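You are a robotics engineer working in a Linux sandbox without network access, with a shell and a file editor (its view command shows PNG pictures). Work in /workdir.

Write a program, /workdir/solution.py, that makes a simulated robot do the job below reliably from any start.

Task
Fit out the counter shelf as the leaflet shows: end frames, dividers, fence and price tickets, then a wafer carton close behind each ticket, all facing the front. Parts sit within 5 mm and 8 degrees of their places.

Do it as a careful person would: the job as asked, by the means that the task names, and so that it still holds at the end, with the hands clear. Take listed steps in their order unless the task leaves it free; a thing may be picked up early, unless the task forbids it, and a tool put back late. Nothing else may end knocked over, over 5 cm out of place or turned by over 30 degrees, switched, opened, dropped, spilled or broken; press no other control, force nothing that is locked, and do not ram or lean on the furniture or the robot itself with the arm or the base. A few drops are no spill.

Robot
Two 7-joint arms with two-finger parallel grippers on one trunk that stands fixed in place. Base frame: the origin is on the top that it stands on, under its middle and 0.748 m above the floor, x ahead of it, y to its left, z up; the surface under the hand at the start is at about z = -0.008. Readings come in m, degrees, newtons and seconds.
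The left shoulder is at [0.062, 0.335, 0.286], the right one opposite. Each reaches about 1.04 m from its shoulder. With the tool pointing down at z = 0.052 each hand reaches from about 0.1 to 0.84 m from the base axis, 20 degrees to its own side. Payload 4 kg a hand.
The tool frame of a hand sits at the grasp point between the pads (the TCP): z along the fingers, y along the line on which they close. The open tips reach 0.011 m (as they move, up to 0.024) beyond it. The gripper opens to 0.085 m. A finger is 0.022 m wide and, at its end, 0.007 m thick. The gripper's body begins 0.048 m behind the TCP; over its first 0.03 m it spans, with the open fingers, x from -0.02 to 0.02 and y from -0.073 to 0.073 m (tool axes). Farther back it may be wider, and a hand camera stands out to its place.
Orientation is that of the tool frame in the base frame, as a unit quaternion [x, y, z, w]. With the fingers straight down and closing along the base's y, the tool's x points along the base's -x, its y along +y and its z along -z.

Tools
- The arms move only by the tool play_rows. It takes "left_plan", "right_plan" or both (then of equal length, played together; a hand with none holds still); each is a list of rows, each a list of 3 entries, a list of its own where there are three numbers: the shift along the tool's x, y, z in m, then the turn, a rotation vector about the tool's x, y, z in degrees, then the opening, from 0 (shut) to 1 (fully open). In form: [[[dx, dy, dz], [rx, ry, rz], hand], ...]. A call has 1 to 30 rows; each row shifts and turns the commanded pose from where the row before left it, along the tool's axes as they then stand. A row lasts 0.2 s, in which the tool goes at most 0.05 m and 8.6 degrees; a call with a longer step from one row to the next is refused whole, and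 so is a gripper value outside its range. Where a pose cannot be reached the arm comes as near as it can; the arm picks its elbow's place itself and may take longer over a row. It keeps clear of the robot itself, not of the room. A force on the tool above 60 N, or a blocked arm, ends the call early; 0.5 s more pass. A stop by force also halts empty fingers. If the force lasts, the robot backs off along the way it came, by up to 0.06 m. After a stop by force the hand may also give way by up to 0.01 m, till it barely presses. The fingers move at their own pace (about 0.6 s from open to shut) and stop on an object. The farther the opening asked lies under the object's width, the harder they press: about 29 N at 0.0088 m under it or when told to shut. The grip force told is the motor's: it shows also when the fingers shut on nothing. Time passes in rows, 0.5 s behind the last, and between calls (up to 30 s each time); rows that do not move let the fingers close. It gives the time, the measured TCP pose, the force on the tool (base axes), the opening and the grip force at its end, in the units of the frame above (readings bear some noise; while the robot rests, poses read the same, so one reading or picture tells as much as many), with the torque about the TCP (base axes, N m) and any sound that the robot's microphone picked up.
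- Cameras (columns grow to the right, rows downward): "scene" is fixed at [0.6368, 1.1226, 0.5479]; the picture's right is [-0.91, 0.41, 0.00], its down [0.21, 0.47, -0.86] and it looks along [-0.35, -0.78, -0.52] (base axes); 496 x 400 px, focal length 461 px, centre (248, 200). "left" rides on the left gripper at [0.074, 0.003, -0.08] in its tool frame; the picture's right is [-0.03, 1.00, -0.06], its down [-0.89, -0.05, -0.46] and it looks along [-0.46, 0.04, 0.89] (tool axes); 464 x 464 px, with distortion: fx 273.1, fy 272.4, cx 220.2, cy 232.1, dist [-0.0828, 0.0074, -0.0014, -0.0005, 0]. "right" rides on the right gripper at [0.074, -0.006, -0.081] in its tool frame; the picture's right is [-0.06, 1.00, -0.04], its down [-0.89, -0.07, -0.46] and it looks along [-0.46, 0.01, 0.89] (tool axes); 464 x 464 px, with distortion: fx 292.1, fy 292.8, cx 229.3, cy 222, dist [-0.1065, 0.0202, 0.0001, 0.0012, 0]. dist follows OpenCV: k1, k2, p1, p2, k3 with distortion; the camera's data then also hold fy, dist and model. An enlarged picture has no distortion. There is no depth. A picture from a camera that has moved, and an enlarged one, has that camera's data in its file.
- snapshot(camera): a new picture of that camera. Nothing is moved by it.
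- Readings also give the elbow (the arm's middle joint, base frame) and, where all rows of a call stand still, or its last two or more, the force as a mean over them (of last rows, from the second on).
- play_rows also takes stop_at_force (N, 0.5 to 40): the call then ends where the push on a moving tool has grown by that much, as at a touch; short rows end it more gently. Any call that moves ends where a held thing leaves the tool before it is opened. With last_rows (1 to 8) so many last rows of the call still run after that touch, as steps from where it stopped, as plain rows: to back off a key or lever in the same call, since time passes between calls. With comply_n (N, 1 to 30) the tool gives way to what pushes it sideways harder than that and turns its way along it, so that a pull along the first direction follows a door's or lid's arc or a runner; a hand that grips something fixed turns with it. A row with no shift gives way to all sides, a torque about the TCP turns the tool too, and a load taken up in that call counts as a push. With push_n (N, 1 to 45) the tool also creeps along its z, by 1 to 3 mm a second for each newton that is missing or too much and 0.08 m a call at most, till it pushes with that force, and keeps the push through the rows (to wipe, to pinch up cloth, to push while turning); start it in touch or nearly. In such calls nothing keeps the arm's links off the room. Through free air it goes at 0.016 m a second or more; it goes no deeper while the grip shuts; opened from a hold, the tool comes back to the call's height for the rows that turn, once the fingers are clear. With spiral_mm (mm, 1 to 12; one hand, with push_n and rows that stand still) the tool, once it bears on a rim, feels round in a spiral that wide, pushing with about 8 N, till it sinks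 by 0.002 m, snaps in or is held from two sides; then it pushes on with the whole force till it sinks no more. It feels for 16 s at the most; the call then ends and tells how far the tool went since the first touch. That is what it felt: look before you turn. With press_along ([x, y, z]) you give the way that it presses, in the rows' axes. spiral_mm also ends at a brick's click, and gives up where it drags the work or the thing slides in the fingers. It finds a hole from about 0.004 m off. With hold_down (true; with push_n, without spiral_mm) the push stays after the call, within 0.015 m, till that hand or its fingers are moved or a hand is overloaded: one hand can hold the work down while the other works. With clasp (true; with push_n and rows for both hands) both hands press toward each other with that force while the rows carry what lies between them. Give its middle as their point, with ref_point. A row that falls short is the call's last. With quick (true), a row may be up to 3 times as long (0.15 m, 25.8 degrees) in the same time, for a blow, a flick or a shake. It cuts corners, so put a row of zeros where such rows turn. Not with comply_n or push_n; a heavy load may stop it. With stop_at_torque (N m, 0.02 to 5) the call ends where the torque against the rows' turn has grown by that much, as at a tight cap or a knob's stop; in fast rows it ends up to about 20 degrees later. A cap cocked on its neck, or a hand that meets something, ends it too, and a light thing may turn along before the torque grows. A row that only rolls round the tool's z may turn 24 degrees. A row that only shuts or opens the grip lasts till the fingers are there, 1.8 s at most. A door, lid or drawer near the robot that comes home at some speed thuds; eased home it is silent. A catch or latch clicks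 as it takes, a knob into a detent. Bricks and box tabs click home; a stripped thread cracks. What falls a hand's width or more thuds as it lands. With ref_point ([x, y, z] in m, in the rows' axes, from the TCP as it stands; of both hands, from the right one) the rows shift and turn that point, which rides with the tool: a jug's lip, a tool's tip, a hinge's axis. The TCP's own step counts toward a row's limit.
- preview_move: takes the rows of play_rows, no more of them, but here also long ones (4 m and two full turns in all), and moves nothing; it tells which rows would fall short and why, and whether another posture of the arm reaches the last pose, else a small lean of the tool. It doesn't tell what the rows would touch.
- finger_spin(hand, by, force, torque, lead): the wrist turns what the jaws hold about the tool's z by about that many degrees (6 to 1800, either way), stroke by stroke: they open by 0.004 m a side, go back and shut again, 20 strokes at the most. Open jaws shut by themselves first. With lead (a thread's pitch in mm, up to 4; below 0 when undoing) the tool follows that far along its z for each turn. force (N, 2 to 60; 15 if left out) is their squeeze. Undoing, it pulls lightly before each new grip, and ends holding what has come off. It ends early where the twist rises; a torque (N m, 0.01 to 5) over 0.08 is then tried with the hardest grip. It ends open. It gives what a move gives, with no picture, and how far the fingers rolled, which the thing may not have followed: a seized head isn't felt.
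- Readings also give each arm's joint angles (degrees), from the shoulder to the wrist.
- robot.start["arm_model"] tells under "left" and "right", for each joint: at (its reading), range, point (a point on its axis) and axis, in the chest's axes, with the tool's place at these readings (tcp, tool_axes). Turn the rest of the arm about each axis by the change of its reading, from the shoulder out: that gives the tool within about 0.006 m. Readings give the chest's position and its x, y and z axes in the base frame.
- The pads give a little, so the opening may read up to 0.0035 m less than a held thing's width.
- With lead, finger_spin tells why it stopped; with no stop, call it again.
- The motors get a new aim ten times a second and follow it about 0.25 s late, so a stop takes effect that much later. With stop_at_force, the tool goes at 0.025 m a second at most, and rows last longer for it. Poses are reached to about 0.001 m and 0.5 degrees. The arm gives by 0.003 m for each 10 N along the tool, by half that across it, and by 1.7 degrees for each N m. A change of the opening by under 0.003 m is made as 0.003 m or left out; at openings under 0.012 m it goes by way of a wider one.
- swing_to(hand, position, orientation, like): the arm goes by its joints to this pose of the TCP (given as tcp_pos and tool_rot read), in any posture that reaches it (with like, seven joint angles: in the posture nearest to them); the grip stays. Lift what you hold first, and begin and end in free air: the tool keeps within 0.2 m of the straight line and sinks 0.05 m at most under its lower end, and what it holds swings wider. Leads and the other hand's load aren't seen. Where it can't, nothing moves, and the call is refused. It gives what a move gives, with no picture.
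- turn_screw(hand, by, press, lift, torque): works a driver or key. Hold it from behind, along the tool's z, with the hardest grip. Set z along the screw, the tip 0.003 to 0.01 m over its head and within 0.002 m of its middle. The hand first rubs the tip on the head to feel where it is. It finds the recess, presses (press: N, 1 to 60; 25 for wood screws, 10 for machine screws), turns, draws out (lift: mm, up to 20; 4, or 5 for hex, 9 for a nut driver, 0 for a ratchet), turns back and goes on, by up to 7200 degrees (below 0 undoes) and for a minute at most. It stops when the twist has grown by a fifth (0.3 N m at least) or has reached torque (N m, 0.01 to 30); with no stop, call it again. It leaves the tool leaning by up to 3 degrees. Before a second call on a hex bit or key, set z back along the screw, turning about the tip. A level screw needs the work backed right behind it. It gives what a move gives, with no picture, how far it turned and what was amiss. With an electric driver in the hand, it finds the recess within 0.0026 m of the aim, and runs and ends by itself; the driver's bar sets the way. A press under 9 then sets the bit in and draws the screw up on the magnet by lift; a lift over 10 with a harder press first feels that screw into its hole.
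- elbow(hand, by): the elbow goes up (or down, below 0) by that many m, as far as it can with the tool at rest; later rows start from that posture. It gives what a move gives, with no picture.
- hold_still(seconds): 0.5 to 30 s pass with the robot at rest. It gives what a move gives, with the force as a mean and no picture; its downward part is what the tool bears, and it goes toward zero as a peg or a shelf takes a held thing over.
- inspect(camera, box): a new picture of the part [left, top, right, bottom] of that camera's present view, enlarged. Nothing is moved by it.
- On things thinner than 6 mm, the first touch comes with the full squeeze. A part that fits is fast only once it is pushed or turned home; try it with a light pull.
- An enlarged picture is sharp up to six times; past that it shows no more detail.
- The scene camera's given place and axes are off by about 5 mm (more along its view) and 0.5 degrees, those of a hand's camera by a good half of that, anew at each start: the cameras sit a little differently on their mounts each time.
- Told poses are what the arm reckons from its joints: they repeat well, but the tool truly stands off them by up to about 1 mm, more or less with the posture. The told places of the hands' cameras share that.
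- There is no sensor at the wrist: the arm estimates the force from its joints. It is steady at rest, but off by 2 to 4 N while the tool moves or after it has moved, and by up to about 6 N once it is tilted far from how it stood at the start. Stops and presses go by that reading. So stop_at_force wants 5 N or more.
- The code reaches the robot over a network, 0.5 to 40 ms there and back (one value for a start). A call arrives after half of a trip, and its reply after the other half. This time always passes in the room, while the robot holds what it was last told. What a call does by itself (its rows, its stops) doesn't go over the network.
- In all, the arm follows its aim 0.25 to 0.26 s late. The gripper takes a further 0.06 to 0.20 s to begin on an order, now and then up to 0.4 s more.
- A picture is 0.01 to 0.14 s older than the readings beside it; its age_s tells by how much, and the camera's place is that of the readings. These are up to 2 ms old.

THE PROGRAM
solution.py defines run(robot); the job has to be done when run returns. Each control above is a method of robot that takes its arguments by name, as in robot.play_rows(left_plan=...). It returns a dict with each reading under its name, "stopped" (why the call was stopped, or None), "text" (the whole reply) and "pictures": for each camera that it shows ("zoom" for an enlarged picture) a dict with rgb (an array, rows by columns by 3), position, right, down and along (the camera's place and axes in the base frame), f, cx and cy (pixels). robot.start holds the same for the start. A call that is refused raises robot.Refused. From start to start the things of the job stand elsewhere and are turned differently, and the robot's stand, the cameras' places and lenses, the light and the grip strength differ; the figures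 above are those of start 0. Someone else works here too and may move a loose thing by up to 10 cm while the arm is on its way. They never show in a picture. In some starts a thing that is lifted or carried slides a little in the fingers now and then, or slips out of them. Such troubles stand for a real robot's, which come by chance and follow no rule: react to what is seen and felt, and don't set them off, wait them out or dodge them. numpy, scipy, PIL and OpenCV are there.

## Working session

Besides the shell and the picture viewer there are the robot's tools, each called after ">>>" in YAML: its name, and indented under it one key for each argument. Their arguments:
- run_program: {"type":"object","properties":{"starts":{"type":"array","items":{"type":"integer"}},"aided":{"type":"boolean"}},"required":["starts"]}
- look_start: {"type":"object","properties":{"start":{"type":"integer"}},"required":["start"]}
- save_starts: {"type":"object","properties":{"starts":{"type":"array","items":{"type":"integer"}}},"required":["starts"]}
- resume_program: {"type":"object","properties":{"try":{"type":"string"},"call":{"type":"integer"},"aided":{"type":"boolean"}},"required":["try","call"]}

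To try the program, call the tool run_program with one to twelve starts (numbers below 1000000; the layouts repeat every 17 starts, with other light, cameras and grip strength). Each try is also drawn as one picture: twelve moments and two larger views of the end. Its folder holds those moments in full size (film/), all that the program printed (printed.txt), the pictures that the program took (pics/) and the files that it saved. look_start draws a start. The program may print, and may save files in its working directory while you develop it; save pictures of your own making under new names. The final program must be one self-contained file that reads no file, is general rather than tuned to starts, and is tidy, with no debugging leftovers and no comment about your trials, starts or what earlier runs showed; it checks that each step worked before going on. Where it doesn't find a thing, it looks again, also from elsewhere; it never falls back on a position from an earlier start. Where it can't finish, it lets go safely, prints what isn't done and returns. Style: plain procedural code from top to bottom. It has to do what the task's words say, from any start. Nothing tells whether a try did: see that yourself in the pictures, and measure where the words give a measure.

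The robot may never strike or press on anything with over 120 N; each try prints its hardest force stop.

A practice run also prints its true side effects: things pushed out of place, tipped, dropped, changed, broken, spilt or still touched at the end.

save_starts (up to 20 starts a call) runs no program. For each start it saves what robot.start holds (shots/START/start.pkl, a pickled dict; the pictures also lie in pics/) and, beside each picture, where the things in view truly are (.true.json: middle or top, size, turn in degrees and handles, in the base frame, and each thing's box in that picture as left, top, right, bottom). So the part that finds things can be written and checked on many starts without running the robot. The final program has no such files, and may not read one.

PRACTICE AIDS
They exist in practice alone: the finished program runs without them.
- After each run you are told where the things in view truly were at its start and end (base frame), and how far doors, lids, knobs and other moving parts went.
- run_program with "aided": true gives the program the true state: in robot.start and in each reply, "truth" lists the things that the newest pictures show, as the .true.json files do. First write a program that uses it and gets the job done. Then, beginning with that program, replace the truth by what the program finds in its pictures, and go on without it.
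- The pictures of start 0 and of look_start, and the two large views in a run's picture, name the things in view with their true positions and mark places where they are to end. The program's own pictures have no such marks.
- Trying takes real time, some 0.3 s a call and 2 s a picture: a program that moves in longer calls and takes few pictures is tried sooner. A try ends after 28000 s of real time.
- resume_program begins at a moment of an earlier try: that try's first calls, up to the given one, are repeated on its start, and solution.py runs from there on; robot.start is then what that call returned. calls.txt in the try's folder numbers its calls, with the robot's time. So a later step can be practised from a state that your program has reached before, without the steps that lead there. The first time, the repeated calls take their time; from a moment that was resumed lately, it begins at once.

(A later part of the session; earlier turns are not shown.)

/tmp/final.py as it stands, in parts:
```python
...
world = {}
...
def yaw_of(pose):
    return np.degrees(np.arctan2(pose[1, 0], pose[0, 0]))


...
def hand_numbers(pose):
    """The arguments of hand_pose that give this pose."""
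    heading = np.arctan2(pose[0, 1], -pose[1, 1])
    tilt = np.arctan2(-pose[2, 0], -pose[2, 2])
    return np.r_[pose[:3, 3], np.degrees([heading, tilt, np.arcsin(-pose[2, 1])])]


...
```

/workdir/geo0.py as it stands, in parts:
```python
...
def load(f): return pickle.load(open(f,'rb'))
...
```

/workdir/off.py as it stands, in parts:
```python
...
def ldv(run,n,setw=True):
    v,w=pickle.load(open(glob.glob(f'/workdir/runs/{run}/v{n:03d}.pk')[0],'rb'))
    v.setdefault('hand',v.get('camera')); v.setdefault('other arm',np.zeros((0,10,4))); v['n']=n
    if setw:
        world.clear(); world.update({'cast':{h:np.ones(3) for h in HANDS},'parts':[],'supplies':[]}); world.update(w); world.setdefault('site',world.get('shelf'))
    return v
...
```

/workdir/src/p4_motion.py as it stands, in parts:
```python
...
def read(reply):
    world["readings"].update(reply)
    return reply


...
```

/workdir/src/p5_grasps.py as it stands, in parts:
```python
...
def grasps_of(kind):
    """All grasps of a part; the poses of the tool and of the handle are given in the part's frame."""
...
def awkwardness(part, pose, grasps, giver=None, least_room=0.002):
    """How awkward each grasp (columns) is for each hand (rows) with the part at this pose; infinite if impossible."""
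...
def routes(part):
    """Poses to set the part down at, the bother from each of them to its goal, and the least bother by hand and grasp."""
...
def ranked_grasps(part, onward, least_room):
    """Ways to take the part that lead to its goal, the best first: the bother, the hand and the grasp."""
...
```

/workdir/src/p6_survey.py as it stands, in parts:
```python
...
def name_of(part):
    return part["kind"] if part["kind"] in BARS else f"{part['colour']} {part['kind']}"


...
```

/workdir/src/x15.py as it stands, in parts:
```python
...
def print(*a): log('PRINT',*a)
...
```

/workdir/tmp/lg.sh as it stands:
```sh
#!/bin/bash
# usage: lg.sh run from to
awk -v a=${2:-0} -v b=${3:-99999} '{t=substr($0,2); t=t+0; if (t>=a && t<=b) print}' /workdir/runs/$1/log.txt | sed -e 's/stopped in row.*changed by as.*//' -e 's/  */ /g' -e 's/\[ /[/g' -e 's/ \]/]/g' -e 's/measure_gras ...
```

>>> run_program:
  starts: [3036,3046,3045,3053]

```text
start 3036: the program ran to its end; ended at 1125 s after 785 calls; force stops 0; side effects: none; picture: runs/038_start3036/film.png
truly, at the start (base frame, m): counter shelf middle [0.369, 0.299, 0.066], turned -132.0 degrees; wire fence middle [0.604, 0.561, 0.023], turned -42.0 degrees; tall end frame middle [0.63, 0.409, 0.044], turned -132.0 degrees; tall end frame middle [0.586, 0.448, 0.044], turned -132.0 degrees; low wire divider middle [0.539, 0.489, 0.025], turned -132.0 degrees; low wire divider middle [0.495, 0.528, 0.025], turned -132.0 degrees; low wire divider middle [0.451, 0.567, 0.025], turned -132.0 degrees; red price ticket middle [0.027, 0.199, 0.019], turned 39.0 degrees; raspberry wafer carton middle [0.134, 0.065, 0.055], turned 39.0 degrees; yellow price ticket middle [0.124, 0.22, 0.019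], turned -141.0 degrees; honey wafer carton middle [0.203, 0.12, 0.055], turned 39.0 degrees; green price ticket middle [0.096, 0.254, 0.019], turned -142.0 degrees; pandan wafer carton middle [0.095, 0.115, 0.055], turned -141.0 degrees; purple price ticket middle [0.055, 0.165, 0.019], turned -141.0 degrees; taro wafer carton middle [0.163, 0.17, 0.055], turned -141.0 degrees; counter shelf leaflet middle [0.51, 0.004, 0.123], turned -153.0 degrees
truly, at the end (base frame, m): counter shelf middle [0.369, 0.299, 0.066], turned -132.0 degrees; wire fence middle [0.329, 0.335, 0.049], turned 48.0 degrees; tall end frame middle [0.483, 0.4, 0.07], turned 138.0 degrees; tall end frame middle [0.283, 0.176, 0.07], turned 138.0 degrees; low wire divider middle [0.434, 0.344, 0.05], turned 139.0 degrees; low wire divider middle [0.332, 0.231, 0.05], turned 138.0 degrees; low wire divider middle [0.382, 0.286, 0.05], turned 138.0 degrees; red price ticket middle [0.383, 0.442, 0.023], turned -131.0 degrees; raspberry wafer carton middle [0.424, 0.403, 0.081], turned -131.0 degrees; yellow price ticket middle [0.332, 0.384, 0.023], turned -132.0 degrees; honey wafer carton middle [0.374, 0.346, 0.081], turned -131.0 degrees; green price ticket middle [0.281, 0.327, 0.023], turned -132.0 degrees; pandan wafer carton middle [0.323, 0.29, 0.081], turned -132.0 degrees; purple price ticket middle [0.23, 0.269, 0.023], turned -132.0 degrees; taro wafer carton middle [0.271, 0.233, 0.081], turned -131.0 degrees; counter shelf leaflet middle [0.51, 0.004, 0.123], turned -153.0 degrees
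The shelf is fitted out.

start 3046: the program ran to its end; ended at 1078 s after 801 calls; force stops 0; side effects: none; picture: runs/038_start3046/film.png
truly, at the start (base frame, m): counter shelf middle [0.342, 0.341, 0.07], turned -122.0 degrees; wire fence middle [0.581, 0.63, 0.026], turned -25.0 degrees; tall end frame middle [0.651, 0.489, 0.048], turned -115.0 degrees; tall end frame middle [0.596, 0.514, 0.048], turned -115.0 degrees; low wire divider middle [0.538, 0.54, 0.028], turned -115.0 degrees; low wire divider middle [0.483, 0.565, 0.028], turned -115.0 degrees; low wire divider middle [0.429, 0.591, 0.028], turned -115.0 degrees; red price ticket middle [0.038, 0.166, 0.022], turned 47.0 degrees; raspberry wafer carton middle [0.167, 0.046, 0.059], turned 47.0 degrees; yellow price ticket middle [0.132, 0.201, 0.022], turned 47.0 degrees; honey wafer carton middle [0.228, 0.113, 0.059], turned 47.0 degrees; green price ticket middle [0.071, 0.135, 0.022], turned -133.0 degrees; pandan wafer carton middle [0.18, 0.157, 0.059], turned -133.0 degrees; purple price ticket middle [0.099, 0.232, 0.022], turned -133.0 degrees; taro wafer carton middle [0.119, 0.091, 0.059], turned 47.0 degrees; counter shelf leaflet middle [0.61, 0.113, 0.125], turned -119.0 degrees
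truly, at the end (base frame, m): counter shelf middle [0.342, 0.341, 0.07], turned -122.0 degrees; wire fence middle [0.295, 0.371, 0.052], turned 58.0 degrees; tall end frame middle [0.275, 0.198, 0.074], turned 148.0 degrees; tall end frame middle [0.439, 0.461, 0.074], turned 148.0 degrees; low wire divider middle [0.399, 0.397, 0.054], turned 148.0 degrees; low wire divider middle [0.359, 0.332, 0.054], turned 148.0 degrees; low wire divider middle [0.317, 0.266, 0.054], turned 148.0 degrees; red price ticket middle [0.331, 0.486, 0.026], turned -122.0 degrees; raspberry wafer carton middle [0.377, 0.458, 0.085], turned -122.0 degrees; yellow price ticket middle [0.289, 0.419, 0.026], turned -122.0 degrees; honey wafer carton middle [0.338, 0.391, 0.085], turned -122.0 degrees; green price ticket middle [0.248, 0.353, 0.026], turned -122.0 degrees; pandan wafer carton middle [0.295, 0.323, 0.085], turned -122.0 degrees; purple price ticket middle [0.207, 0.287, 0.026], turned -122.0 degrees; taro wafer carton middle [0.255, 0.258, 0.085], turned -123.0 degrees
The shelf is fitted out.

start 3045: the program ran to its end; ended at 1120 s after 789 calls; force stops 0; side effects: none; picture: runs/038_start3045/film.png
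truly, at the start (base frame, m): counter shelf middle [0.389, 0.354, 0.069], turned -136.0 degrees; wire fence middle [0.575, 0.656, 0.028], turned -29.0 degrees; tall end frame middle [0.63, 0.518, 0.048], turned -119.0 degrees; tall end frame middle [0.581, 0.545, 0.048], turned -119.0 degrees; low wire divider middle [0.528, 0.574, 0.03], turned -119.0 degrees; low wire divider middle [0.479, 0.602, 0.03], turned -119.0 degrees; low wire divider middle [0.429, 0.629, 0.03], turned -119.0 degrees; red price ticket middle [0.077, 0.147, 0.024], turned -132.0 degrees; raspberry wafer carton middle [0.122, 0.105, 0.059], turned -132.0 degrees; yellow price ticket middle [0.134, 0.209, 0.024], turned 48.0 degrees; honey wafer carton middle [0.167, 0.064, 0.059], turned 48.0 degrees; green price ticket middle [0.102, 0.238, 0.024], turned 48.0 degrees; pandan wafer carton middle [0.225, 0.127, 0.059], turned -132.0 degrees; taro wafer carton middle [0.179, 0.168, 0.059], turned 48.0 degrees; counter shelf leaflet middle [0.581, 0.077, 0.129], turned -118.0 degrees; drilled block middle [0.541, 0.595, 0.005], turned -119.0 degrees
truly, at the end (base frame, m): counter shelf middle [0.3, 0.363, 0.069], turned -139.0 degrees; wire fence middle [0.265, 0.403, 0.053], turned 41.0 degrees; tall end frame middle [0.426, 0.448, 0.073], turned 131.0 degrees; tall end frame middle [0.197, 0.252, 0.073], turned -49.0 degrees; low wire divider middle [0.369, 0.399, 0.054], turned 131.0 degrees; low wire divider middle [0.311, 0.35, 0.054], turned 131.0 degrees; low wire divider middle [0.256, 0.302, 0.054], turned 131.0 degrees; red price ticket middle [0.332, 0.497, 0.028], turned -139.0 degrees; raspberry wafer carton middle [0.367, 0.456, 0.084], turned -139.0 degrees; yellow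 price ticket middle [0.276, 0.449, 0.028], turned -139.0 degrees; honey wafer carton middle [0.312, 0.408, 0.084], turned -139.0 degrees; green price ticket middle [0.22, 0.4, 0.028], turned -140.0 degrees; pandan wafer carton middle [0.254, 0.361, 0.084], turned -140.0 degrees; purple price ticket middle [0.163, 0.352, 0.028], turned -139.0 degrees; taro wafer carton middle [0.198, 0.312, 0.084], turned -139.0 degrees; counter shelf leaflet middle [0.581, 0.077, 0.129], turned -118.0 degrees
Held up: the left camera does not see the shelf where it was.
The purple ticket: no hand could get at it.
The shelf is fitted out.

start 3053: the program ran to its end; ended at 1145 s after 800 calls; force stops 0; side effects: none; picture: runs/038_start3053/film.png
truly, at the start (base frame, m): counter shelf middle [0.369, 0.299, 0.066], turned -132.0 degrees; wire fence middle [0.604, 0.561, 0.023], turned -42.0 degrees; tall end frame middle [0.63, 0.409, 0.044], turned -132.0 degrees; tall end frame middle [0.586, 0.448, 0.044], turned -132.0 degrees; low wire divider middle [0.539, 0.489, 0.025], turned -132.0 degrees; low wire divider middle [0.495, 0.528, 0.025], turned -132.0 degrees; low wire divider middle [0.451, 0.567, 0.025], turned -132.0 degrees; raspberry wafer carton middle [0.134, 0.065, 0.055], turned 39.0 degrees; yellow price ticket middle [0.124, 0.22, 0.019], turned -141.0 degrees; honey wafer carton middle [0.203, 0.12, 0.055], turned 39.0 degrees; green price ticket middle [0.096, 0.254, 0.019], turned -142.0 degrees; pandan wafer carton middle [0.095, 0.115, 0.055], turned -141.0 degrees; purple price ticket middle [0.055, 0.165, 0.019], turned -141.0 degrees; taro wafer carton middle [0.163, 0.17, 0.055], turned -141.0 degrees; counter shelf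 leaflet middle [0.51, 0.004, 0.123], turned -153.0 degrees; drilled block middle [0.556, 0.507, -0.001], turned -132.0 degrees
truly, at the end (base frame, m): counter shelf middle [0.369, 0.299, 0.066], turned -132.0 degrees; wire fence middle [0.329, 0.336, 0.049], turned 48.0 degrees; tall end frame middle [0.485, 0.403, 0.07], turned 139.0 degrees; tall end frame middle [0.283, 0.175, 0.07], turned 138.0 degrees; low wire divider middle [0.434, 0.345, 0.05], turned 138.0 degrees; low wire divider middle [0.332, 0.231, 0.05], turned 138.0 degrees; low wire divider middle [0.382, 0.288, 0.05], turned 138.0 degrees; red price ticket middle [0.383, 0.441, 0.023], turned -132.0 degrees; raspberry wafer carton middle [0.425, 0.405, 0.081], turned -132.0 degrees; yellow price ticket middle [0.332, 0.384, 0.023], turned -132.0 degrees; honey wafer carton middle [0.375, 0.347, 0.081], turned -132.0 degrees; green price ticket middle [0.282, 0.327, 0.023], turned -131.0 degrees; pandan wafer carton middle [0.322, 0.289, 0.081], turned -132.0 degrees; purple price ticket middle [0.23, 0.27, 0.023], turned -132.0 degrees; taro wafer carton middle [0.271, 0.234, 0.081], turned -132.0 degrees; counter shelf leaflet middle [0.51, 0.004, 0.123], turned -153.0 degrees
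The shelf is fitted out.
```

```bash
cd /workdir; for r in runs/038_*; do echo $r; grep "ELBOW\|blocked" $r/log.txt | cut -c1-150 | head -14; done; grep -n "PRINT" runs/038_start3045/log.txt; t=$(grep "no hand could" runs/038_start3045/log.txt | head -1 | sed 's/^\[ *\([0-9]*\).*/\1/'); tmp/lg.sh 038_start3045 $((t-25)) $((t+70))
```

```text
runs/038_start3036
[491.1 v99]    ELBOW right [0.2612, -0.257, 0.6483] [0.188, -0.225, 0.673] [-0.3  0.   0. ] None
runs/038_start3045
runs/038_start3046
[495.9 v99]    ELBOW right [0.2721, -0.331, 0.6489] [0.2191, -0.2889, 0.6732] [-1.  -0.4 -0.5] None
[827.4 v148]    ELBOW right [0.338, -0.1759, 0.5611] [0.321, -0.1601, 0.569] [-0.4 -0.9 -1.2] None
runs/038_start3053
[512.8 v99]    ELBOW right [0.224, -0.299, 0.672] [0.2069, -0.2852, 0.6781] [-0.2  0.3  0.1] None
1:[ 30.1 v8] PRINT Held up: the left camera does not see the shelf where it was.
78:[531.7 v108] PRINT The purple ticket: no hand could get at it.
201:[1119.7 v221] PRINT The shelf is fitted out.
[531.7 v108] surveyed []
[531.7 v108] take purple ticket 
[531.7 v108] PRINT The purple ticket: no hand could get at it.
[531.7 v108] examine purple ticket 
[560.7 v111] fit examine m 0.92 s 0.83 [-0.3 -0.1 0.3] [-0.1 -0. 0.] 
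[560.7 v111] fit fs:examine m 0.92 s 0.83 [0. -0.3 0.3] [-0.5 0.2 0.3] 
[560.7 v111] take purple ticket 
[576.4 v112] fit take m 1.00 s 1.00 [-0.5 0.5 -0.2] [0.1 0.1 -0.1] 
[584.0 v112] took left [48. -0. 0.] depth 0.013 w 0.0027/0.0028 24.4
[584.0 v112] set_down purple ticket left [-37. -51. 8.]
[596.0 v113] fit mg m 0.89 s 0.81 [0.9 -0.3 0.] [-0.9 -0.6 0.2] 
[596.0 v115] drift [2, 1] None
[600.4 v116] fit mg m 0.84 s 0.49 [0.2 -0.1 -0.3] [-0. -0.2 -0.] 
[600.4 v118] drift [1, 0] None
```

```bash
cd /workdir && tmp/lg.sh 038_start3045 470 800 | grep -v "fit\|drift" | head -50; cat off.py | head -30; cat src/p5*.py
```

```text
[474.6 v102] slide 0.09
[497.6 v102] slid 0.0912
[497.6 v102] survey insert
[531.7 v108] surveyed []
[531.7 v108] take purple ticket 
[531.7 v108] PRINT The purple ticket: no hand could get at it.
[531.7 v108] examine purple ticket 
[560.7 v111] take purple ticket 
[584.0 v112] took left [48. -0. 0.] depth 0.013 w 0.0027/0.0028 24.4
[584.0 v112] set_down purple ticket left [-37. -51. 8.]
[604.2 v120] take purple ticket 
[620.8 v121] took left [40. 28. 2.] depth 0.013 w 0.0027/0.0028 24.7
[620.8 v121] set_down purple ticket left [111. -51. 8.]
[637.2 v129] take green ticket 
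[657.9 v130] took left [-133. 28. -1.] depth 0.013 w 0.0027/0.0028 24.8
[657.9 v130] set_down green ticket left [37. -51. 8.]
[679.4 v138] take red ticket 
[698.0 v139] took left [48. -0. -0.] depth 0.017 w 0.0027/0.0028 24.9
[698.0 v139] set_down red ticket left [-111. -51. 8.]
[717.4 v147] take yellow ticket 
[739.1 v148] took left [-132. 10. -0.] depth 0.017 w 0.0027/0.0028 24.8
[739.1 v148] set_down yellow ticket left [-37. -51. 8.]
[760.4 v156] slide 0
[784.4 v156] slid 0.0001
[784.4 v156] take fence 
import os; os.environ["OPENBLAS_NUM_THREADS"]="1"
import glob,pickle,sys,time
for f in sorted(glob.glob('/workdir/src/p[0-9]_*.py')): exec(compile(open(f).read(),f,'exec'))
np.set_printoptions(precision=4,suppress=True,linewidth=170)
def ldv(run,n,setw=True):
    v,w=pickle.load(open(glob.glob(f'/workdir/runs/{run}/v{n:03d}.pk')[0],'rb'))
    v.setdefault('hand',v.get('camera')); v.setdefault('other arm',np.zeros((0,10,4))); v['n']=n
    if setw:
        world.clear(); world.update({'cast':{h:np.ones(3) for h in HANDS},'parts':[],'supplies':[]}); world.update(w); world.setdefault('site',world.get('shelf'))
    return v
def draw(v,polys,k=2,im=None,col=(0,255,255),hid=False):
    if im is None:
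        im=v['rgb'][:,:,::-1].copy()
        if hid: im[picture_map(v,'hidden')>0,0]=150
        im=cv2.resize(im,None,fx=k,fy=k,interpolation=cv2.INTER_CUBIC); cv2.putText(im,str(v.get('n')),(4,14),0,0.5,(0,255,255),1)
    for P in polys:
        uv=(project(v,np.atleast_2d(P))+0.5)*k-0.5
        if len(uv)==1: cv2.circle(im,tuple(np.round(uv[0]*16).astype(int)),8,col,-1,cv2.LINE_AA,4)
        else: cv2.polylines(im,[np.round(np.clip(uv,-1e4,1e4)*16).astype(np.int32)],False,col,1,cv2.LINE_AA,4)
    return im
def lines(kind,pose):
    if kind in BARS: return [carry(pose,beads(a,b,0.02)) for a,b,_ in wires_of(kind)]
    B=corners(size_of(kind)); s=size_of(kind)
    return [carry(pose,beads(B[i],B[j],0.02)) for i,j in itertools.combinations(range(8),2) if i^j in(1,2,4)]+[carry(pose,np.array([(-.15,-.5,.8),(0,-.5,1),(.15,-.5,.8)])*s)]
def mont(ims,cols,f='/workdir/tmp/a.png'):
    h=max(i.shape[0] for i in ims);w=max(i.shape[1] for i in ims); W=np.zeros((h*((len(ims)+cols-1)//cols),w*cols,3),np.uint8)
    for k,i in enumerate(ims):
        if i.ndim==2: i=np.dstack([np.clip(i*255,0,255).astype(np.uint8)]*3)
        W[h*(k//cols):h*(k//cols)+i.shape[0],w*(k%cols):w*(k%cols)+i.shape[1]]=i
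    cv2.imwrite(f,W)


# ---------------------------------------------------------------- choosing grasps and routes

def wire_handles(kind):
    """Where a wire part can be taken: the spot, the way in, the closing direction, the width, the depth and the bother.

    A handle without depth is a pinch with the finger tips, on one wire or across two, for a part that lies flat.
    """
    size, (along, across, _) = size_of(kind), np.eye(3)
    balance = 0.63 * size[2] * UP
    bars = sorted((a[2], radius) for a, b, radius in wires_of(kind) if a[2] == b[2])
    for x in (0, -0.018, 0.018, -0.034, 0.034) + ((-0.06, 0.06, -0.1, 0.1) if kind == "fence" else ()):
        yield x * along + size[2] * UP, -UP, across, size[1], 0.028, abs(x) / 0.04
    yield bars[0][0] * UP, UP, across, 2 * bars[0][1], 0.026, 3
    for side in (-1, 1) if kind != "fence" else ():
        yield balance + side * size[0] / 2 * along, -side * along, across, size[1], 0.026, 3
    for (a, b, radius), roll in itertools.product(wires_of(kind), (-30, 0, 30, 150, 180, 210)):
        way = Rotation.from_rotvec(np.radians(roll) * unit(b - a)).apply(across)
        for spot in beads(a, b, 0.018)[1:-1] if radius > 0.0013 else []:
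            bother = 5 + length(spot - balance) / 0.02 + (roll % 180 != 0)
            yield spot, way, np.cross(way, unit(b - a)), 2 * radius, 0.0, bother
    for (lower, upper), side in itertools.product(itertools.combinations(bars, 2), (-1, 1)):
        low, high = lower[0] - lower[1], upper[0] + upper[1]
        for x in (0, -0.012, 0.012, -0.024, 0.024) if high - low < 0.07 else ():
            spot = x * along + (low + high) / 2 * UP
            yield spot, side * across, UP, high - low, 0.0, 2 + length(spot - balance) / 0.012


def box_handles(kind):
    """The same for a ticket or a carton."""
    size, axes = size_of(kind), np.eye(3)
    for across, inward, along in itertools.permutations(range(3)):
        if size[across] > 0.07 or size[along] < 0.01:
            continue
        spare = size[along] / 2 - 0.016
        depths = {"ticket": ([0.017, 0.013], [0.0]), "carton": ([0.028, 0.02], [0.022, 0.014])}[kind][inward == 1]
        for side, share, depth in itertools.product((-1, 1), (0, -0.5, 0.5, -1, 1) if spare > 0.005 else (0,), depths):
            spot = size[2] / 2 * UP + side * size[inward] / 2 * axes[inward] + share * spare * axes[along]
            bother = 1.5 * (across != 1) + 0.5 * abs(share) + 0.6 * (depth < depths[0])
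            yield spot, -side * axes[inward], axes[across], size[across], depth, bother


@functools.lru_cache(maxsize=None)
def grasps_of(kind):
    """All grasps of a part; the poses of the tool and of the handle are given in the part's frame."""
    size, grasps = size_of(kind), []
    for spot, way, closing, width, depth, bother in (wire_handles if kind in BARS else box_handles)(kind):
        margin = {"ticket": 0.013, "carton": 0.018}.get(kind, 0.02) if depth and closing[1] else 0.008
        opening = round(min(width + margin, FULL_OPENING), 3)
        pitches = (0, -10, 10, -20, 20, -28, 28, -36, 36, -45, 45) if depth else (0, -13, 13, -26, 26)
        for side, pitch in itertools.product((-1, 1), pitches):
            handle = shift(*spot)
            handle[:3, :3] = np.column_stack([np.cross(side * closing, way), side * closing, way])
            tips = handle @ turn("y", pitch) @ shift(z=depth)
            tool = tips @ shift(z=-tip_reach(width))
            overhang = np.abs(tips[:3, 3] - size[2] / 2 * UP) - np.maximum(size / 2 - 0.008, 0.014)
            deepest = tool @ shift(z=0 if depth else PINCH_DEPTH)
            room = distances(carry(inverse(deepest), part_body(kind)[1]), hand_body(opening)[0]).min()
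            if room > 0.001 and (not depth or overhang.max() < 0):
                more_bother = abs(pitch) / (60 if depth else 6) + max(0.004 - room, 0) / 0.002
                grasps.append({"tool": tool, "handle": handle, "width": width, "depth": depth, "opening": opening,
                               "number": len(grasps), "bother": bother + more_bother})
    return grasps


def stand_off(tool, grasp):
    """Where the hand stops before it goes in for a grasp."""
    return tool @ shift(z=-grasp["depth"] - 0.04)


@functools.lru_cache(maxsize=None)
def rest_of_robot(hand):
    """What this arm keeps clear of by itself: the pole, and the other arm's column, shoulder and parked upper arm."""
    other = OTHER[hand]
    elbow = posture(other, hand_pose(*PARKING[other]))[0]
    return solids_of([rod(*POLE, 0.005), column(other, 0.062), rod(SHOULDER[other], elbow, 0.048)])


def crampedness(room, least, ample):
    return 3 * max(ample - room, 0) / (ample - least) if room > least else np.inf


def failures_at(part, hand, tool):
    """How often this hand has failed with the part at about this pose of the tool."""
    return sum(hand == other and np.abs((inverse(tool) @ failed - np.eye(4)) * (1, 1, 1, 15)).max() < 0.2
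               for other, failed in part["failures"])


def awkwardness(part, pose, grasps, giver=None, least_room=0.002):
    """How awkward each grasp (columns) is for each hand (rows) with the part at this pose; infinite if impossible."""
    solids, behind = scenery(without=part), back_room()
    if giver:
        solids = np.vstack([solids, arm_solids(giver)])
    table = np.full((len(HANDS), len(grasps)), np.inf)
    for grasp, costs in zip(grasps, table.T):
        tool = pose @ grasp["tool"]
        slant = np.degrees(np.arccos(np.clip(-tool[2, 2], -1, 1)))
        if slant > (75 if giver else 55):
            continue
        points = hand_body(grasp["opening"])[1]
        poses = (tool, stand_off(tool, grasp), shift(z=0 if giver else 0.13) @ tool)
        for row, hand in enumerate(HANDS):
            arms = [posture(hand, each) for each in poses] if hand != giver else [None]
            if not all(arms) or np.ptp([twist for _, twist in arms]) > 60:
                continue
            room = min(elbow_room(poses[i], arms[i][0], points, rest_of_robot(hand)) for i in (0, 2))
            stretch = max(abs(length(wrist_of(each) - SHOULDER[hand]) - 0.485) for each in poses)
            costs[row] = (crampedness(room, 0.012, 0.04) + crampedness(0.24 - stretch, 0, 0.03) / 2
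                          + max(abs(arms[0][1]) - 110, 0) / 40 + slant / 40 + 2 * failures_at(part, hand, tool) ** 2)
        if np.isfinite(costs).any():
            tool = tool @ shift(z=0 if grasp["depth"] else -0.0015)
            points, shut = carry(tool, points), carry(tool, hand_body(round(grasp["width"] + 0.002, 3))[1][::3])
            swept = [points, shut, points[::2] - 0.02 * tool[:3, 2]]
            swept += [] if giver else [points[i::3] + 0.015 * (1 + i) * UP for i in range(3)]
            costs += crampedness(gap(np.vstack(swept), solids), least_room, 0.008) + 3 * (gap(points[::5], behind) < 0)
    return table


def goal_poses(part):
    """The poses at which the part is in its place, or out of the way if it has to wait for its turn."""
    place = world["shelf"] @ part["place"]
    if part["waiting"]:
        fallen = [middle_of(other["kind"], other["pose"]) for other in world["parts"]
                  if other is not part and not other["lost"] and not stands_upright(other["pose"])]
        return [pose for pose in stations(part) if abs((inverse(place) @ pose)[0, 3]) > 0.03
                and all(length((pose - each)[:2, 3]) > 0.08 for each in fallen)]
    return [place @ turn("z", yaw) for yaw in ((0, 180) if part["kind"] in BARS else (0,))]


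def stations(part):
    """Free places on the shelf where the part can be stood, to be taken again in another way."""
    family = [other for other in world["parts"] if SIZE[other["kind"]][:2] == SIZE[part["kind"]][:2]]
    places = [world["shelf"] @ other["place"] @ scaled(y=0.066 * (part["kind"] == "carton")) for other in family]
    return [place @ turn("z", yaw) for place in places for yaw in (0, 180)
            if all(other is part or other["lost"] or length((other["pose"] - place)[:3, 3]) > 0.05 for other in family)]


def routes(part):
    """Poses to set the part down at, the bother from each of them to its goal, and the least bother by hand and grasp."""
    goals, stops, grasps = goal_poses(part), [] if part["waiting"] else stations(part), grasps_of(part["kind"])
    if not goals:
        raise Trouble("there is no room for it")
    tables = np.array([awkwardness(part, pose, grasps) for pose in goals + stops])
    rest_of_way = np.array([0] * len(goals) + [np.inf] * len(stops))[:, None, None]
    for _ in range(3):
        onward = (tables + rest_of_way).min(0) + [grasp["bother"] for grasp in grasps]
        rest_of_way = np.minimum(rest_of_way, EXTRA_CARRY + (tables + onward).min((1, 2), keepdims=True))
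    return goals + stops, rest_of_way.ravel(), (tables + rest_of_way).min(0)


def meeting_pose(part, grasps):
    """A pose in the air at which each hand can hold the part by its grasp, or None."""
    left, right = (grasps[hand]["tool"] for hand in HANDS)
    points = {hand: carry(grasps[hand]["tool"], hand_body(grasps[hand]["opening"])[1]) for hand in HANDS}
    if not (-0.6 < left[:3, 2] @ right[:3, 2] < 0.5
            and gap(points["right"], hand_body(grasps["left"]["opening"])[0] @ inverse(left)) > 0.007):
        return None
    across, down = unit((right - left)[:3, 2]), unit((right + left)[:3, 2])
    frame = np.eye(4)
    frame[:3, :3] = np.cross(down, across), across, -down
    body = np.vstack([*points.values(), part_body(part["kind"])[1]])[::3]
    solids = np.vstack([scenery(without=part), back_room()])
    spots = carry(world["shelf"], [(x, 0.05, z) for x in (-0.16, -0.05, 0.06, 0.17) for z in (0.21, 0.29)])
    for spot in sorted(spots, key=lambda spot: length(spot - pose_of(part)[:3, 3])):
        for yaw in (-30, -15, -45, 0):
            pose = shift(*spot) @ turn("z", yaw) @ frame @ shift(z=-size_of(part["kind"])[2] / 2)
            arms = [posture(hand, pose @ grasps[hand]["tool"] @ shift(z=z)) for hand in HANDS for z in (0.02, -0.08)]
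            failed = any(failures_at(part, hand, pose @ grasps[hand]["tool"]) for hand in HANDS)
            if all(arm and abs(arm[1]) < 150 for arm in arms) and not failed and gap(carry(pose, body), solids) > 0.025:
                return pose
    return None


def exchange(part, hand, grasp, onward, times=2):
    """A pose at which to offer the part to the other hand so that it can get to its place, or None."""
    other = OTHER[hand]
    costs = onward[HANDS.index(other)]
    firm = [each for each in grasps_of(part["kind"]) if each["depth"] and abs(each["tool"][:3, 2] @ grasp["tool"][:3, 2]) < 0.6]
    firm.sort(key=lambda each: each["bother"] + min(costs[each["number"]], 20))
    for next_grasp in firm[:20] + firm[20::5]:
        arrives = np.isfinite(costs[next_grasp["number"]])
        pose = meeting_pose(part, {hand: grasp, other: next_grasp}) if arrives or times > 1 else None
        if pose is not None and (arrives or exchange(part, other, next_grasp, onward, times - 1) is not None):
            return pose
    return None


def stands_upright(pose):
    return pose[2, 2] > 0.98


def ranked_grasps(part, onward, least_room):
    """Ways to take the part that lead to its goal, the best first: the bother, the hand and the grasp."""
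    grasps = grasps_of(part["kind"])
    costs = awkwardness(part, pose_of(part), grasps, part["hand"], least_room)
    costs += np.minimum(onward, HAND_OVER) + [grasp["bother"] for grasp in grasps]
    for row, number in zip(*np.unravel_index(np.argsort(costs, axis=None)[:24], costs.shape)):
        hand, grasp = HANDS[row], grasps[number]
        if np.isfinite(costs[row, number]):
            if np.isfinite(onward[row, number]) or exchange(part, hand, grasp, onward) is not None:
                yield costs[row, number], hand, grasp


def presses(part):
    """Ways to set the tips of the shut fingers on top of a part, given like grasps."""
    body = carry(part["pose"], part_body(part["kind"])[1])
    for heading, tilt in chance.uniform((0, -45), (360, 45), (1000, 2)):
        aim = 0.4 * body.mean(0) + 0.6 * chance.choice(body)
        spot = body[np.argmin(length((body - aim)[:, :2]) - body[:, 2] / 3)]
        tool = hand_pose(*spot, heading, tilt) @ shift(-0.011 * np.sign(tilt), 0, -tip_reach(0))
        yield {"tool": inverse(part["pose"]) @ tool, "width": 0.0, "opening": 0.0, "depth": 0.0,
               "bother": length((spot - body.mean(0))[:2]) / 0.015}


def ranked_drags(part):
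    """Ways to draw a part to where it is easier to pick up, the best first: the bother, hand, press and new pose."""
    pose, solids, drags = part["pose"], scenery(without=part), []
    pivot, body = shift(*middle_of(part["kind"], pose)[:3, 3]), part_body(part["kind"])[1]
    least_room = min(gap(carry(pose, body), solids) - 0.001, 0.001)
    foremost = min(carry(inverse(world["shelf"]), pivot[:3, 3])[1], -0.03)
    usable = [*itertools.islice((press for press in presses(part) if np.isfinite(awkwardness(part, pose, [press])).any()), 30)]
    for reach in np.linspace(0.09, 0.01, 600):
        change = chance.uniform(-1, 1, 6) * (reach, reach, 0, 0, 0, 0.04 / max(size_of(part["kind"])))
        poses = [about(pivot, nudge(share * change)) @ pose for share in np.linspace(0, 1, 7)]
        stays_on_top = carry(inverse(world["shelf"]), pivot[:3, 3] + change[:3])[1] > foremost
        if len(drags) < 25 and stays_on_top and gap(np.vstack([carry(each, body) for each in poses]), solids) > least_room:
            costs = np.max([awkwardness(part, each, usable) for each in poses[::2]], axis=0)
            costs += [press["bother"] for press in usable]
            if np.isfinite(costs).any():
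                row, number = np.unravel_index(costs.argmin(), costs.shape)
                picking = min(awkwardness(part, poses[-1], grasps_of(part["kind"])).min(), 12 - length(change[:3]) / 0.03)
                drags.append((costs.min() + 2 * picking, HANDS[row], usable[number], poses[-1]))
    return sorted(drags, key=lambda drag: drag[0])
```

```bash
cd /workdir && cat runs/038_start3045/refused.txt | cut -c1-400 | head -20; cat > tmp/r1.py <<'EOF'
exec(open('/workdir/off.py').read())
for n in (109,112):
    v=ldv('038_start3045',n)
    p=[p for p in world['parts'] if name_of(p)=='purple ticket'][0]
    print(n,'fail',len(p['failures']),p['pose'][:3,3],yaw_of(p['pose']),yaw_of(world['shelf']))
    p['failures']=[]
    t=time.time(); poses,rest_,onward=routes(p); print(rest_, np.isfinite(onward).sum(1), time.time()-t)
    g=grasps_of('ticket')
    A=awkwardness(p,p['pose'],g); print('pick',np.isfinite(A).sum(1),A.min(1))
    A=awkwardness(p,poses[0],g); print('goal',np.isfinite(A).sum(1),A.min(1))
    for c,h,gr in list(ranked_grasps(p,onward,0.002))[:5]: print(round(c,1),h,hand_numbers(p['pose']@gr['tool']).round(2))
EOF
python3 tmp/r1.py
```

```text
109 fail 0 [ 0.1124  0.1143 -0.001 ] -132.74133373874378 -139.3459544197014
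[ 0.      8.3157 23.5443  7.8015 21.3423 12.8854 14.909   8.1129 15.4314] [112   0] 1.884347677230835
pick [ 24 112] [1.3192 0.0039]
goal [22  0] [1.3745    inf]
112 fail 1 [ 0.1122  0.115  -0.0007] -132.47966426092756 -139.3459544197014
[ 0.      8.3157 23.5443  7.8015 21.3423 12.8854 14.909   8.1129 15.4314] [112   0] 1.6697461605072021
pick [ 26 112] [1.2939 0.0126]
goal [22  0] [1.3745    inf]
12.4 left [ 0.1   0.11  0.06 47.52 -0.2   0.46]cat: runs/038_start3045/refused.txt: No such file or directory
```

```bash
cd /workdir && cat tmp/fake.py tmp/f3.py; for f in 4 5 6 7; do echo "== f$f"; head -c 700 tmp/f$f.py; done
```

```text
exec(open('/workdir/off.py').read())
sys.path.insert(0,'/workdir/tmp'); from lay import things,layout
class Fake:
    class Refused(Exception): pass
    def __init__(s,i):
        s.start=pickle.load(open(f'/workdir/shots/{i}/start.pkl','rb')); s.r={k:v for k,v in s.start.items() if k!='pictures'}; s.r['text']=''; s.r['stopped']=None
        s.T={};s.M={}
        for h in HANDS:
            T=shift(*s.r[h+'_tcp_pos']);T[:3,:3]=Rotation.from_quat(s.r[h+'_tool_rot']).as_matrix(); s.T[h]=T; p=s.start['pictures'][h]
            C=np.eye(4); C[:3]=np.column_stack([p[k] for k in('right','down','along','position')]); s.M[h]=inverse(T)@C
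    def play_rows(s,**k):
        for h in HANDS:
            for d,r,o in k.get(h+'_plan',[]):
                assert length(d)<=0.05 and length(r)<=8.6,(d,r)
                s.T[h]=s.T[h]@nudge([*d,*np.radians(r)]); s.r[h+'_grip_width']=max(o*0.085,0.003); s.r['time']+=0.2
                s.r[h+'_tcp_pos']=s.T[h][:3,3].tolist(); s.r[h+'_tool_rot']=Rotation.from_matrix(s.T[h][:3,:3]).as_quat(); a=posture(h,s.T[h])
                if a: s.r[h+'_elbow']=a[0]; s.r[h+'_joint angles']=[0]*6+[a[1]*(1 if h=='right' else -1)]
        s.r['time']+=0.5; return dict(s.r)
    def swing_to(s,hand,position,orientation,like):
        if length(s.T[hand][:3,3]-position)>0.02: OUT.append('SWING')
        s.T[hand]=hand_pose(*PARKING[hand]); s.play_rows(**{hand+'_plan':[[[0,0,0],[0,0,0],s.r[hand+'_grip_width']/0.085]]}); s.r[hand+'_joint angles']=like; return dict(s.r)
    def hold_still(s,seconds): s.r['time']+=seconds; return dict(s.r)
    def preview_move(s,**k):
        assert len(list(k.values())[0])<=30
        return {'text':''}
    def snapshot(s,camera):
        C=s.T[camera]@s.M[camera]; return {'pictures':{camera:dict(s.start['pictures'][camera],**dict(zip(('right','down','along','position'),C[:3].T)))}}
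    def inspect(s,camera,box): return {'pictures':{'zoom':s.snapshot(camera)['pictures'][camera]}}
NM={'red':'raspberry','yellow':'honey','green':'pandan','purple':'taro'}
def setup(i):
    global TRUE
    for f in (part_body,grasps_of): f.cache_clear()
    s,z,O,a,c,b,T=layout(i); begin(Fake(i)); world.update(scale=s,counter=z); TRUE={}
    SH=shift(*O,z)@turn('z',np.degrees(a))
    slots=[shift(*c,z+0.004)@turn('z',np.degrees(b))@scaled(x,y) for x in(-.045,.045) for y in(-.0975,-.1425)]
    for t in T:
        for k in SIZE:
            if k in t['name']:
                col=next((c for c in COLOURS if c in t['name'] or NM[c] in t['name']),'dark'); P=shift(*t['centre'][:2],z+0.004)@turn('z',t['yaw'])
                TRUE.setdefault((k,col),[]).append(P); slots=[S for S in slots if length((S-P)[:3,3])>0.02]
    for col in COLOURS:
        if ('ticket',col) not in TRUE: TRUE['ticket',col]=[slots.pop()@turn('z',180*chance.integers(2))]
    return SH
def detect(part,views,middle,upright): return TRUE[part['kind'],part['colour']].pop() if part['pose'] is None else part['pose']
SEEN=[]
def polish(part,pose,views,leeway,pivot=None,rounds=5):
    sn=np.mean([edge_profiles(part,pose,v,scenery(part),np.array([0,0.0002]))[3] for v in views]); SEEN.append(int(sn*10)); return pose,1.0,1.0
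def print_misfit(part,pose,views): return float(not np.allclose(pose,pose_of(part)))
def is_gripped(h,g): return True
def follow_shelf(v,h): return 0
def close_gently(h,w): set_opening(h,w)
_sd=set_down
def set_down(part,pose):
    h=part['hand']; a=hand_numbers(tool_pose(h))[3:]; _sd(part,pose); P=inverse(world['shelf'])@pose
    OUT.append('%s%s(%d)>%d'%('W'*part['waiting'],h[0].upper(),round(a[1]),round(P[0,3]*1000/world['scale'])))
_ho=hand_over
def hand_over(part,pose): OUT.append(part['hand'][0].upper()+'-HO'); _ho(part,pose)
OUT=[]
if __name__=='__main__':
  for i in map(int,sys.argv[1:]):
    t0=time.time(); SH=setup(i); park('right'); world['shelf']=SH; world['parts']=list_parts(); survey('block'); survey('insert')
    for p in world['parts']:
        OUT.clear(); SEEN.clear(); install(p); print(i,name_of(p),is_placed(p),*OUT,SEEN,flush=True)
    SEEN.clear(); review(); print(i,'review',SEEN,world['readings']['time'],time.time()-t0)
if DBG:
    src=open('/workdir/src/p4_motion.py').read(); src=src[src.index('def way_is_clear'):src.index('def possible_ways')]
    for k in range(3): src=src.replace('return False','return WHY.append((%d,hand_numbers(pose).round(3).tolist()))'%k,1)
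    exec(src); WHY=[]
    _wt=way_to
    def way_to(hand,goal,onward=()):
        WHY.clear(); w=_wt(hand,goal,onward)
        if w is None: print('NOWAY',hand,hand_numbers(tool_pose(hand)).round(3),hand_numbers(goal).round(3),bool(held_by(hand))); print('   ',*WHY[4::max(len(WHY)//6,1)],sep='\n    ')
        return w
__name__='x'; exec(open('/workdir/tmp/fake.py').read())
def install(p):
    OUT.clear(); SEEN.clear()
    try:
        for k in range(6):
            if not is_placed(p): (pass_on if p['hand'] else take)(p)
    except Trouble as e:
        OUT.append('!!'+str(e)); p.update(hand=None,pose=goal_poses(p)[0])
    line.append(p['kind'][0]+':'+' '.join(OUT)+('*%d'%len(p['failures']) if p['failures'] else ''))
gauge_camera=lambda h:world.update(counter=world['shelf'][2,3])
for i in map(int,sys.argv[1:]):
    t0=time.time(); SH=setup(i); SC=world['scale']; search_shelf=lambda:(SH,SC); line=[]; fit_out()
    print(i,' | '.join(line).replace('(0,0)','').replace('(0)',''),round(world['readings']['time']),round(time.time()-t0),flush=True)
== f4
__name__='x'; exec(open('/workdir/tmp/fake.py').read())
for i in map(int,sys.argv[1:]):
    SH=setup(i); world['shelf']=SH; world['parts']=list_parts(); look_round=lambda *a:[]; polish=lambda p,P,*a,**k:(P,1,1); park=rise=lambda h:0; survey('block'); survey('insert')
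    for p in world['parts'][:5]: p['pose']=goal_poses(p)[0]
    for p in world['parts'][5:]:
      if p['kind']!='fence':
        G=grasps_of(p['kind']); b=np.array([g['bother'] for g in G]); pose=p['pose']
        A=np.min([awkwardness(p,pose@shift(z=.008)@turn('x',l)@shift(z=-.008))+abs(l)/6 for l in((0,-3,3,-6,6) if p['kind']=='ticket' else (0,))],0)+b
        P,T=routes(p); tot=A+T.min(0); r,n=np.unravel_index(tot.argmin(),t== f5
__name__='x'; exec(open('/workdir/tmp/fake.py').read())
for i,col in ((4,'purple'),(6,'yellow'),(9,'green'),(11,'yellow'),(11,'green'),(15,'green')):
    SH=setup(i); world['shelf']=SH; world['parts']=list_parts(); look_round=lambda *a:[]; polish=lambda p,P,*a,**k:(P,1,1); park=rise=lambda h:0; survey('block'); survey('insert')
    for p in world['parts'][:5]: p['pose']=goal_poses(p)[0]
    s,z,O,a,c,b,T=layout(i); I=shift(*c,z+0.004)@turn('z',np.degrees(b))
    rel=lambda p:(1000*carry(inverse(I),p))[:2].round()
    print(i,'scale',round(s,3),'L base',rel(SHOULDER['left']),'pole',rel((0,0,0)),'R base',rel(SHOULDER['right']),'frame',rel(world['parts'][1]['pose'][:3,3]))
    for p in world['p== f6
__name__='x'; exec(open('/workdir/tmp/fake.py').read())
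for i in map(int,sys.argv[1:]):
    SH=setup(i); world['shelf']=SH; world['parts']=list_parts(); look_round=lambda *a:[]; polish=lambda p,P,*a,**k:(P,1,1); park=rise=lambda h:0; survey('block'); survey('insert')
    for p in world['parts'][:5]: p['pose']=goal_poses(p)[0]
    s,z,O,a,c,b,T=layout(i); I=shift(*c,z+0.004)@turn('z',np.degrees(b))
    for p in world['parts'][5:9]: p['lost']=True
    t=world['parts'][5]; G=grasps_of('ticket'); lean=np.array([np.degrees(np.arctan2(-g['tool'][0,2],-g['tool'][2,2])) for g in G])
    def rng(A): return '/'.join('%d..%d'%(round(lean[np.isfinite(r)].min()),round(lean[np.isfinite(r)].max())) if np.i== f7
__name__='x'; exec(open('/workdir/tmp/fake.py').read())
for i in map(int,sys.argv[1:]):
    SH=setup(i); world['shelf']=SH; world['parts']=list_parts(); look_round=lambda *a:[]; polish=lambda p,P,*a,**k:(P,1,1); park=rise=lambda h:0; survey('block'); survey('insert')
    for p in world['parts'][:5]: p['pose']=goal_poses(p)[0]
    s,z,O,a,c,b,T=layout(i); I=shift(*c,z+0.004)@turn('z',np.degrees(b))
    for p in world['parts'][5:9]: p['lost']=True
    t=world['parts'][5]; G=grasps_of('ticket'); lean=np.array([np.degrees(np.arctan2(-g['tool'][0,2],-g['tool'][2,2])) for g in G]); face=np.array([g['width']<0.01 for g in G])
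    S={};P={}
    for k in range(4):
        for f in (0,1): P[k,f]=awkwa
```

```bash
cd /workdir && cat > tmp/r2.py <<'EOF'
exec(open('/workdir/off.py').read())
import re
for r in sorted(glob.glob('runs/0[23]*')):
    fs=sorted(glob.glob(r+'/v*.pk'))
    if not os.path.exists(r+'/end.pk'): continue
    s=int(re.search(r'start(\d+)',r).group(1))
    e=pickle.load(open(r+'/end.pk','rb'))['shelf']
    print(r[5:],s%17,(e[:2,3]*1000).round(),round(yaw_of(e),1))
EOF
python3 tmp/r2.py > tmp/o.txt; python3 - <<'EOF'
import re,numpy as np,collections
R=[]
for l in open('/workdir/tmp/o.txt'):
    a=l.replace('[',' ').replace(']',' ').split(); R.append((a[0],int(a[1]),np.array(a[2:],float)))
by=collections.defaultdict(list)
for n,k,p in R: by[k].append(p)
print(len(R))
for n,k,p in R:
    d=p-np.median(by[k],0)
    if np.hypot(*d[:2])>8: print(n,k,len(by[k]),d.round(0))
for k in sorted(by): print(k,np.median(by[k],0),end='; ')
EOF
```

```text
115
030_start2014 8 4 [ 82. -52. -34.]
037_start3043 0 10 [ 68. -46.  -6.]
038_start3045 2 8 [-87.  10.  -4.]
0 [ 297.   326.  -134.6]; 1 [ 324.   350.  -131.4]; 2 [ 368.   376.  -135.5]; 3 [ 315.  358. -122.]; 4 [ 382.   409.  -153.2]; 5 [ 347.   376.  -131.4]; 6 [ 336.   393.  -135.9]; 7 [ 360.   295.  -133.3]; 8 [ 345.   376.5 -138. ]; 9 [ 349.   390.  -142.2]; 10 [ 346.   321.  -131.8]; 11 [ 288.    354.   -122.85]; 12 [ 356.5  341.  -144.2]; 13 [ 382.    374.   -139.55]; 14 [ 373.   363.  -134.5]; 15 [ 289.   365.  -132.7]; 16 [ 273.   359.  -135.7]; 
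```

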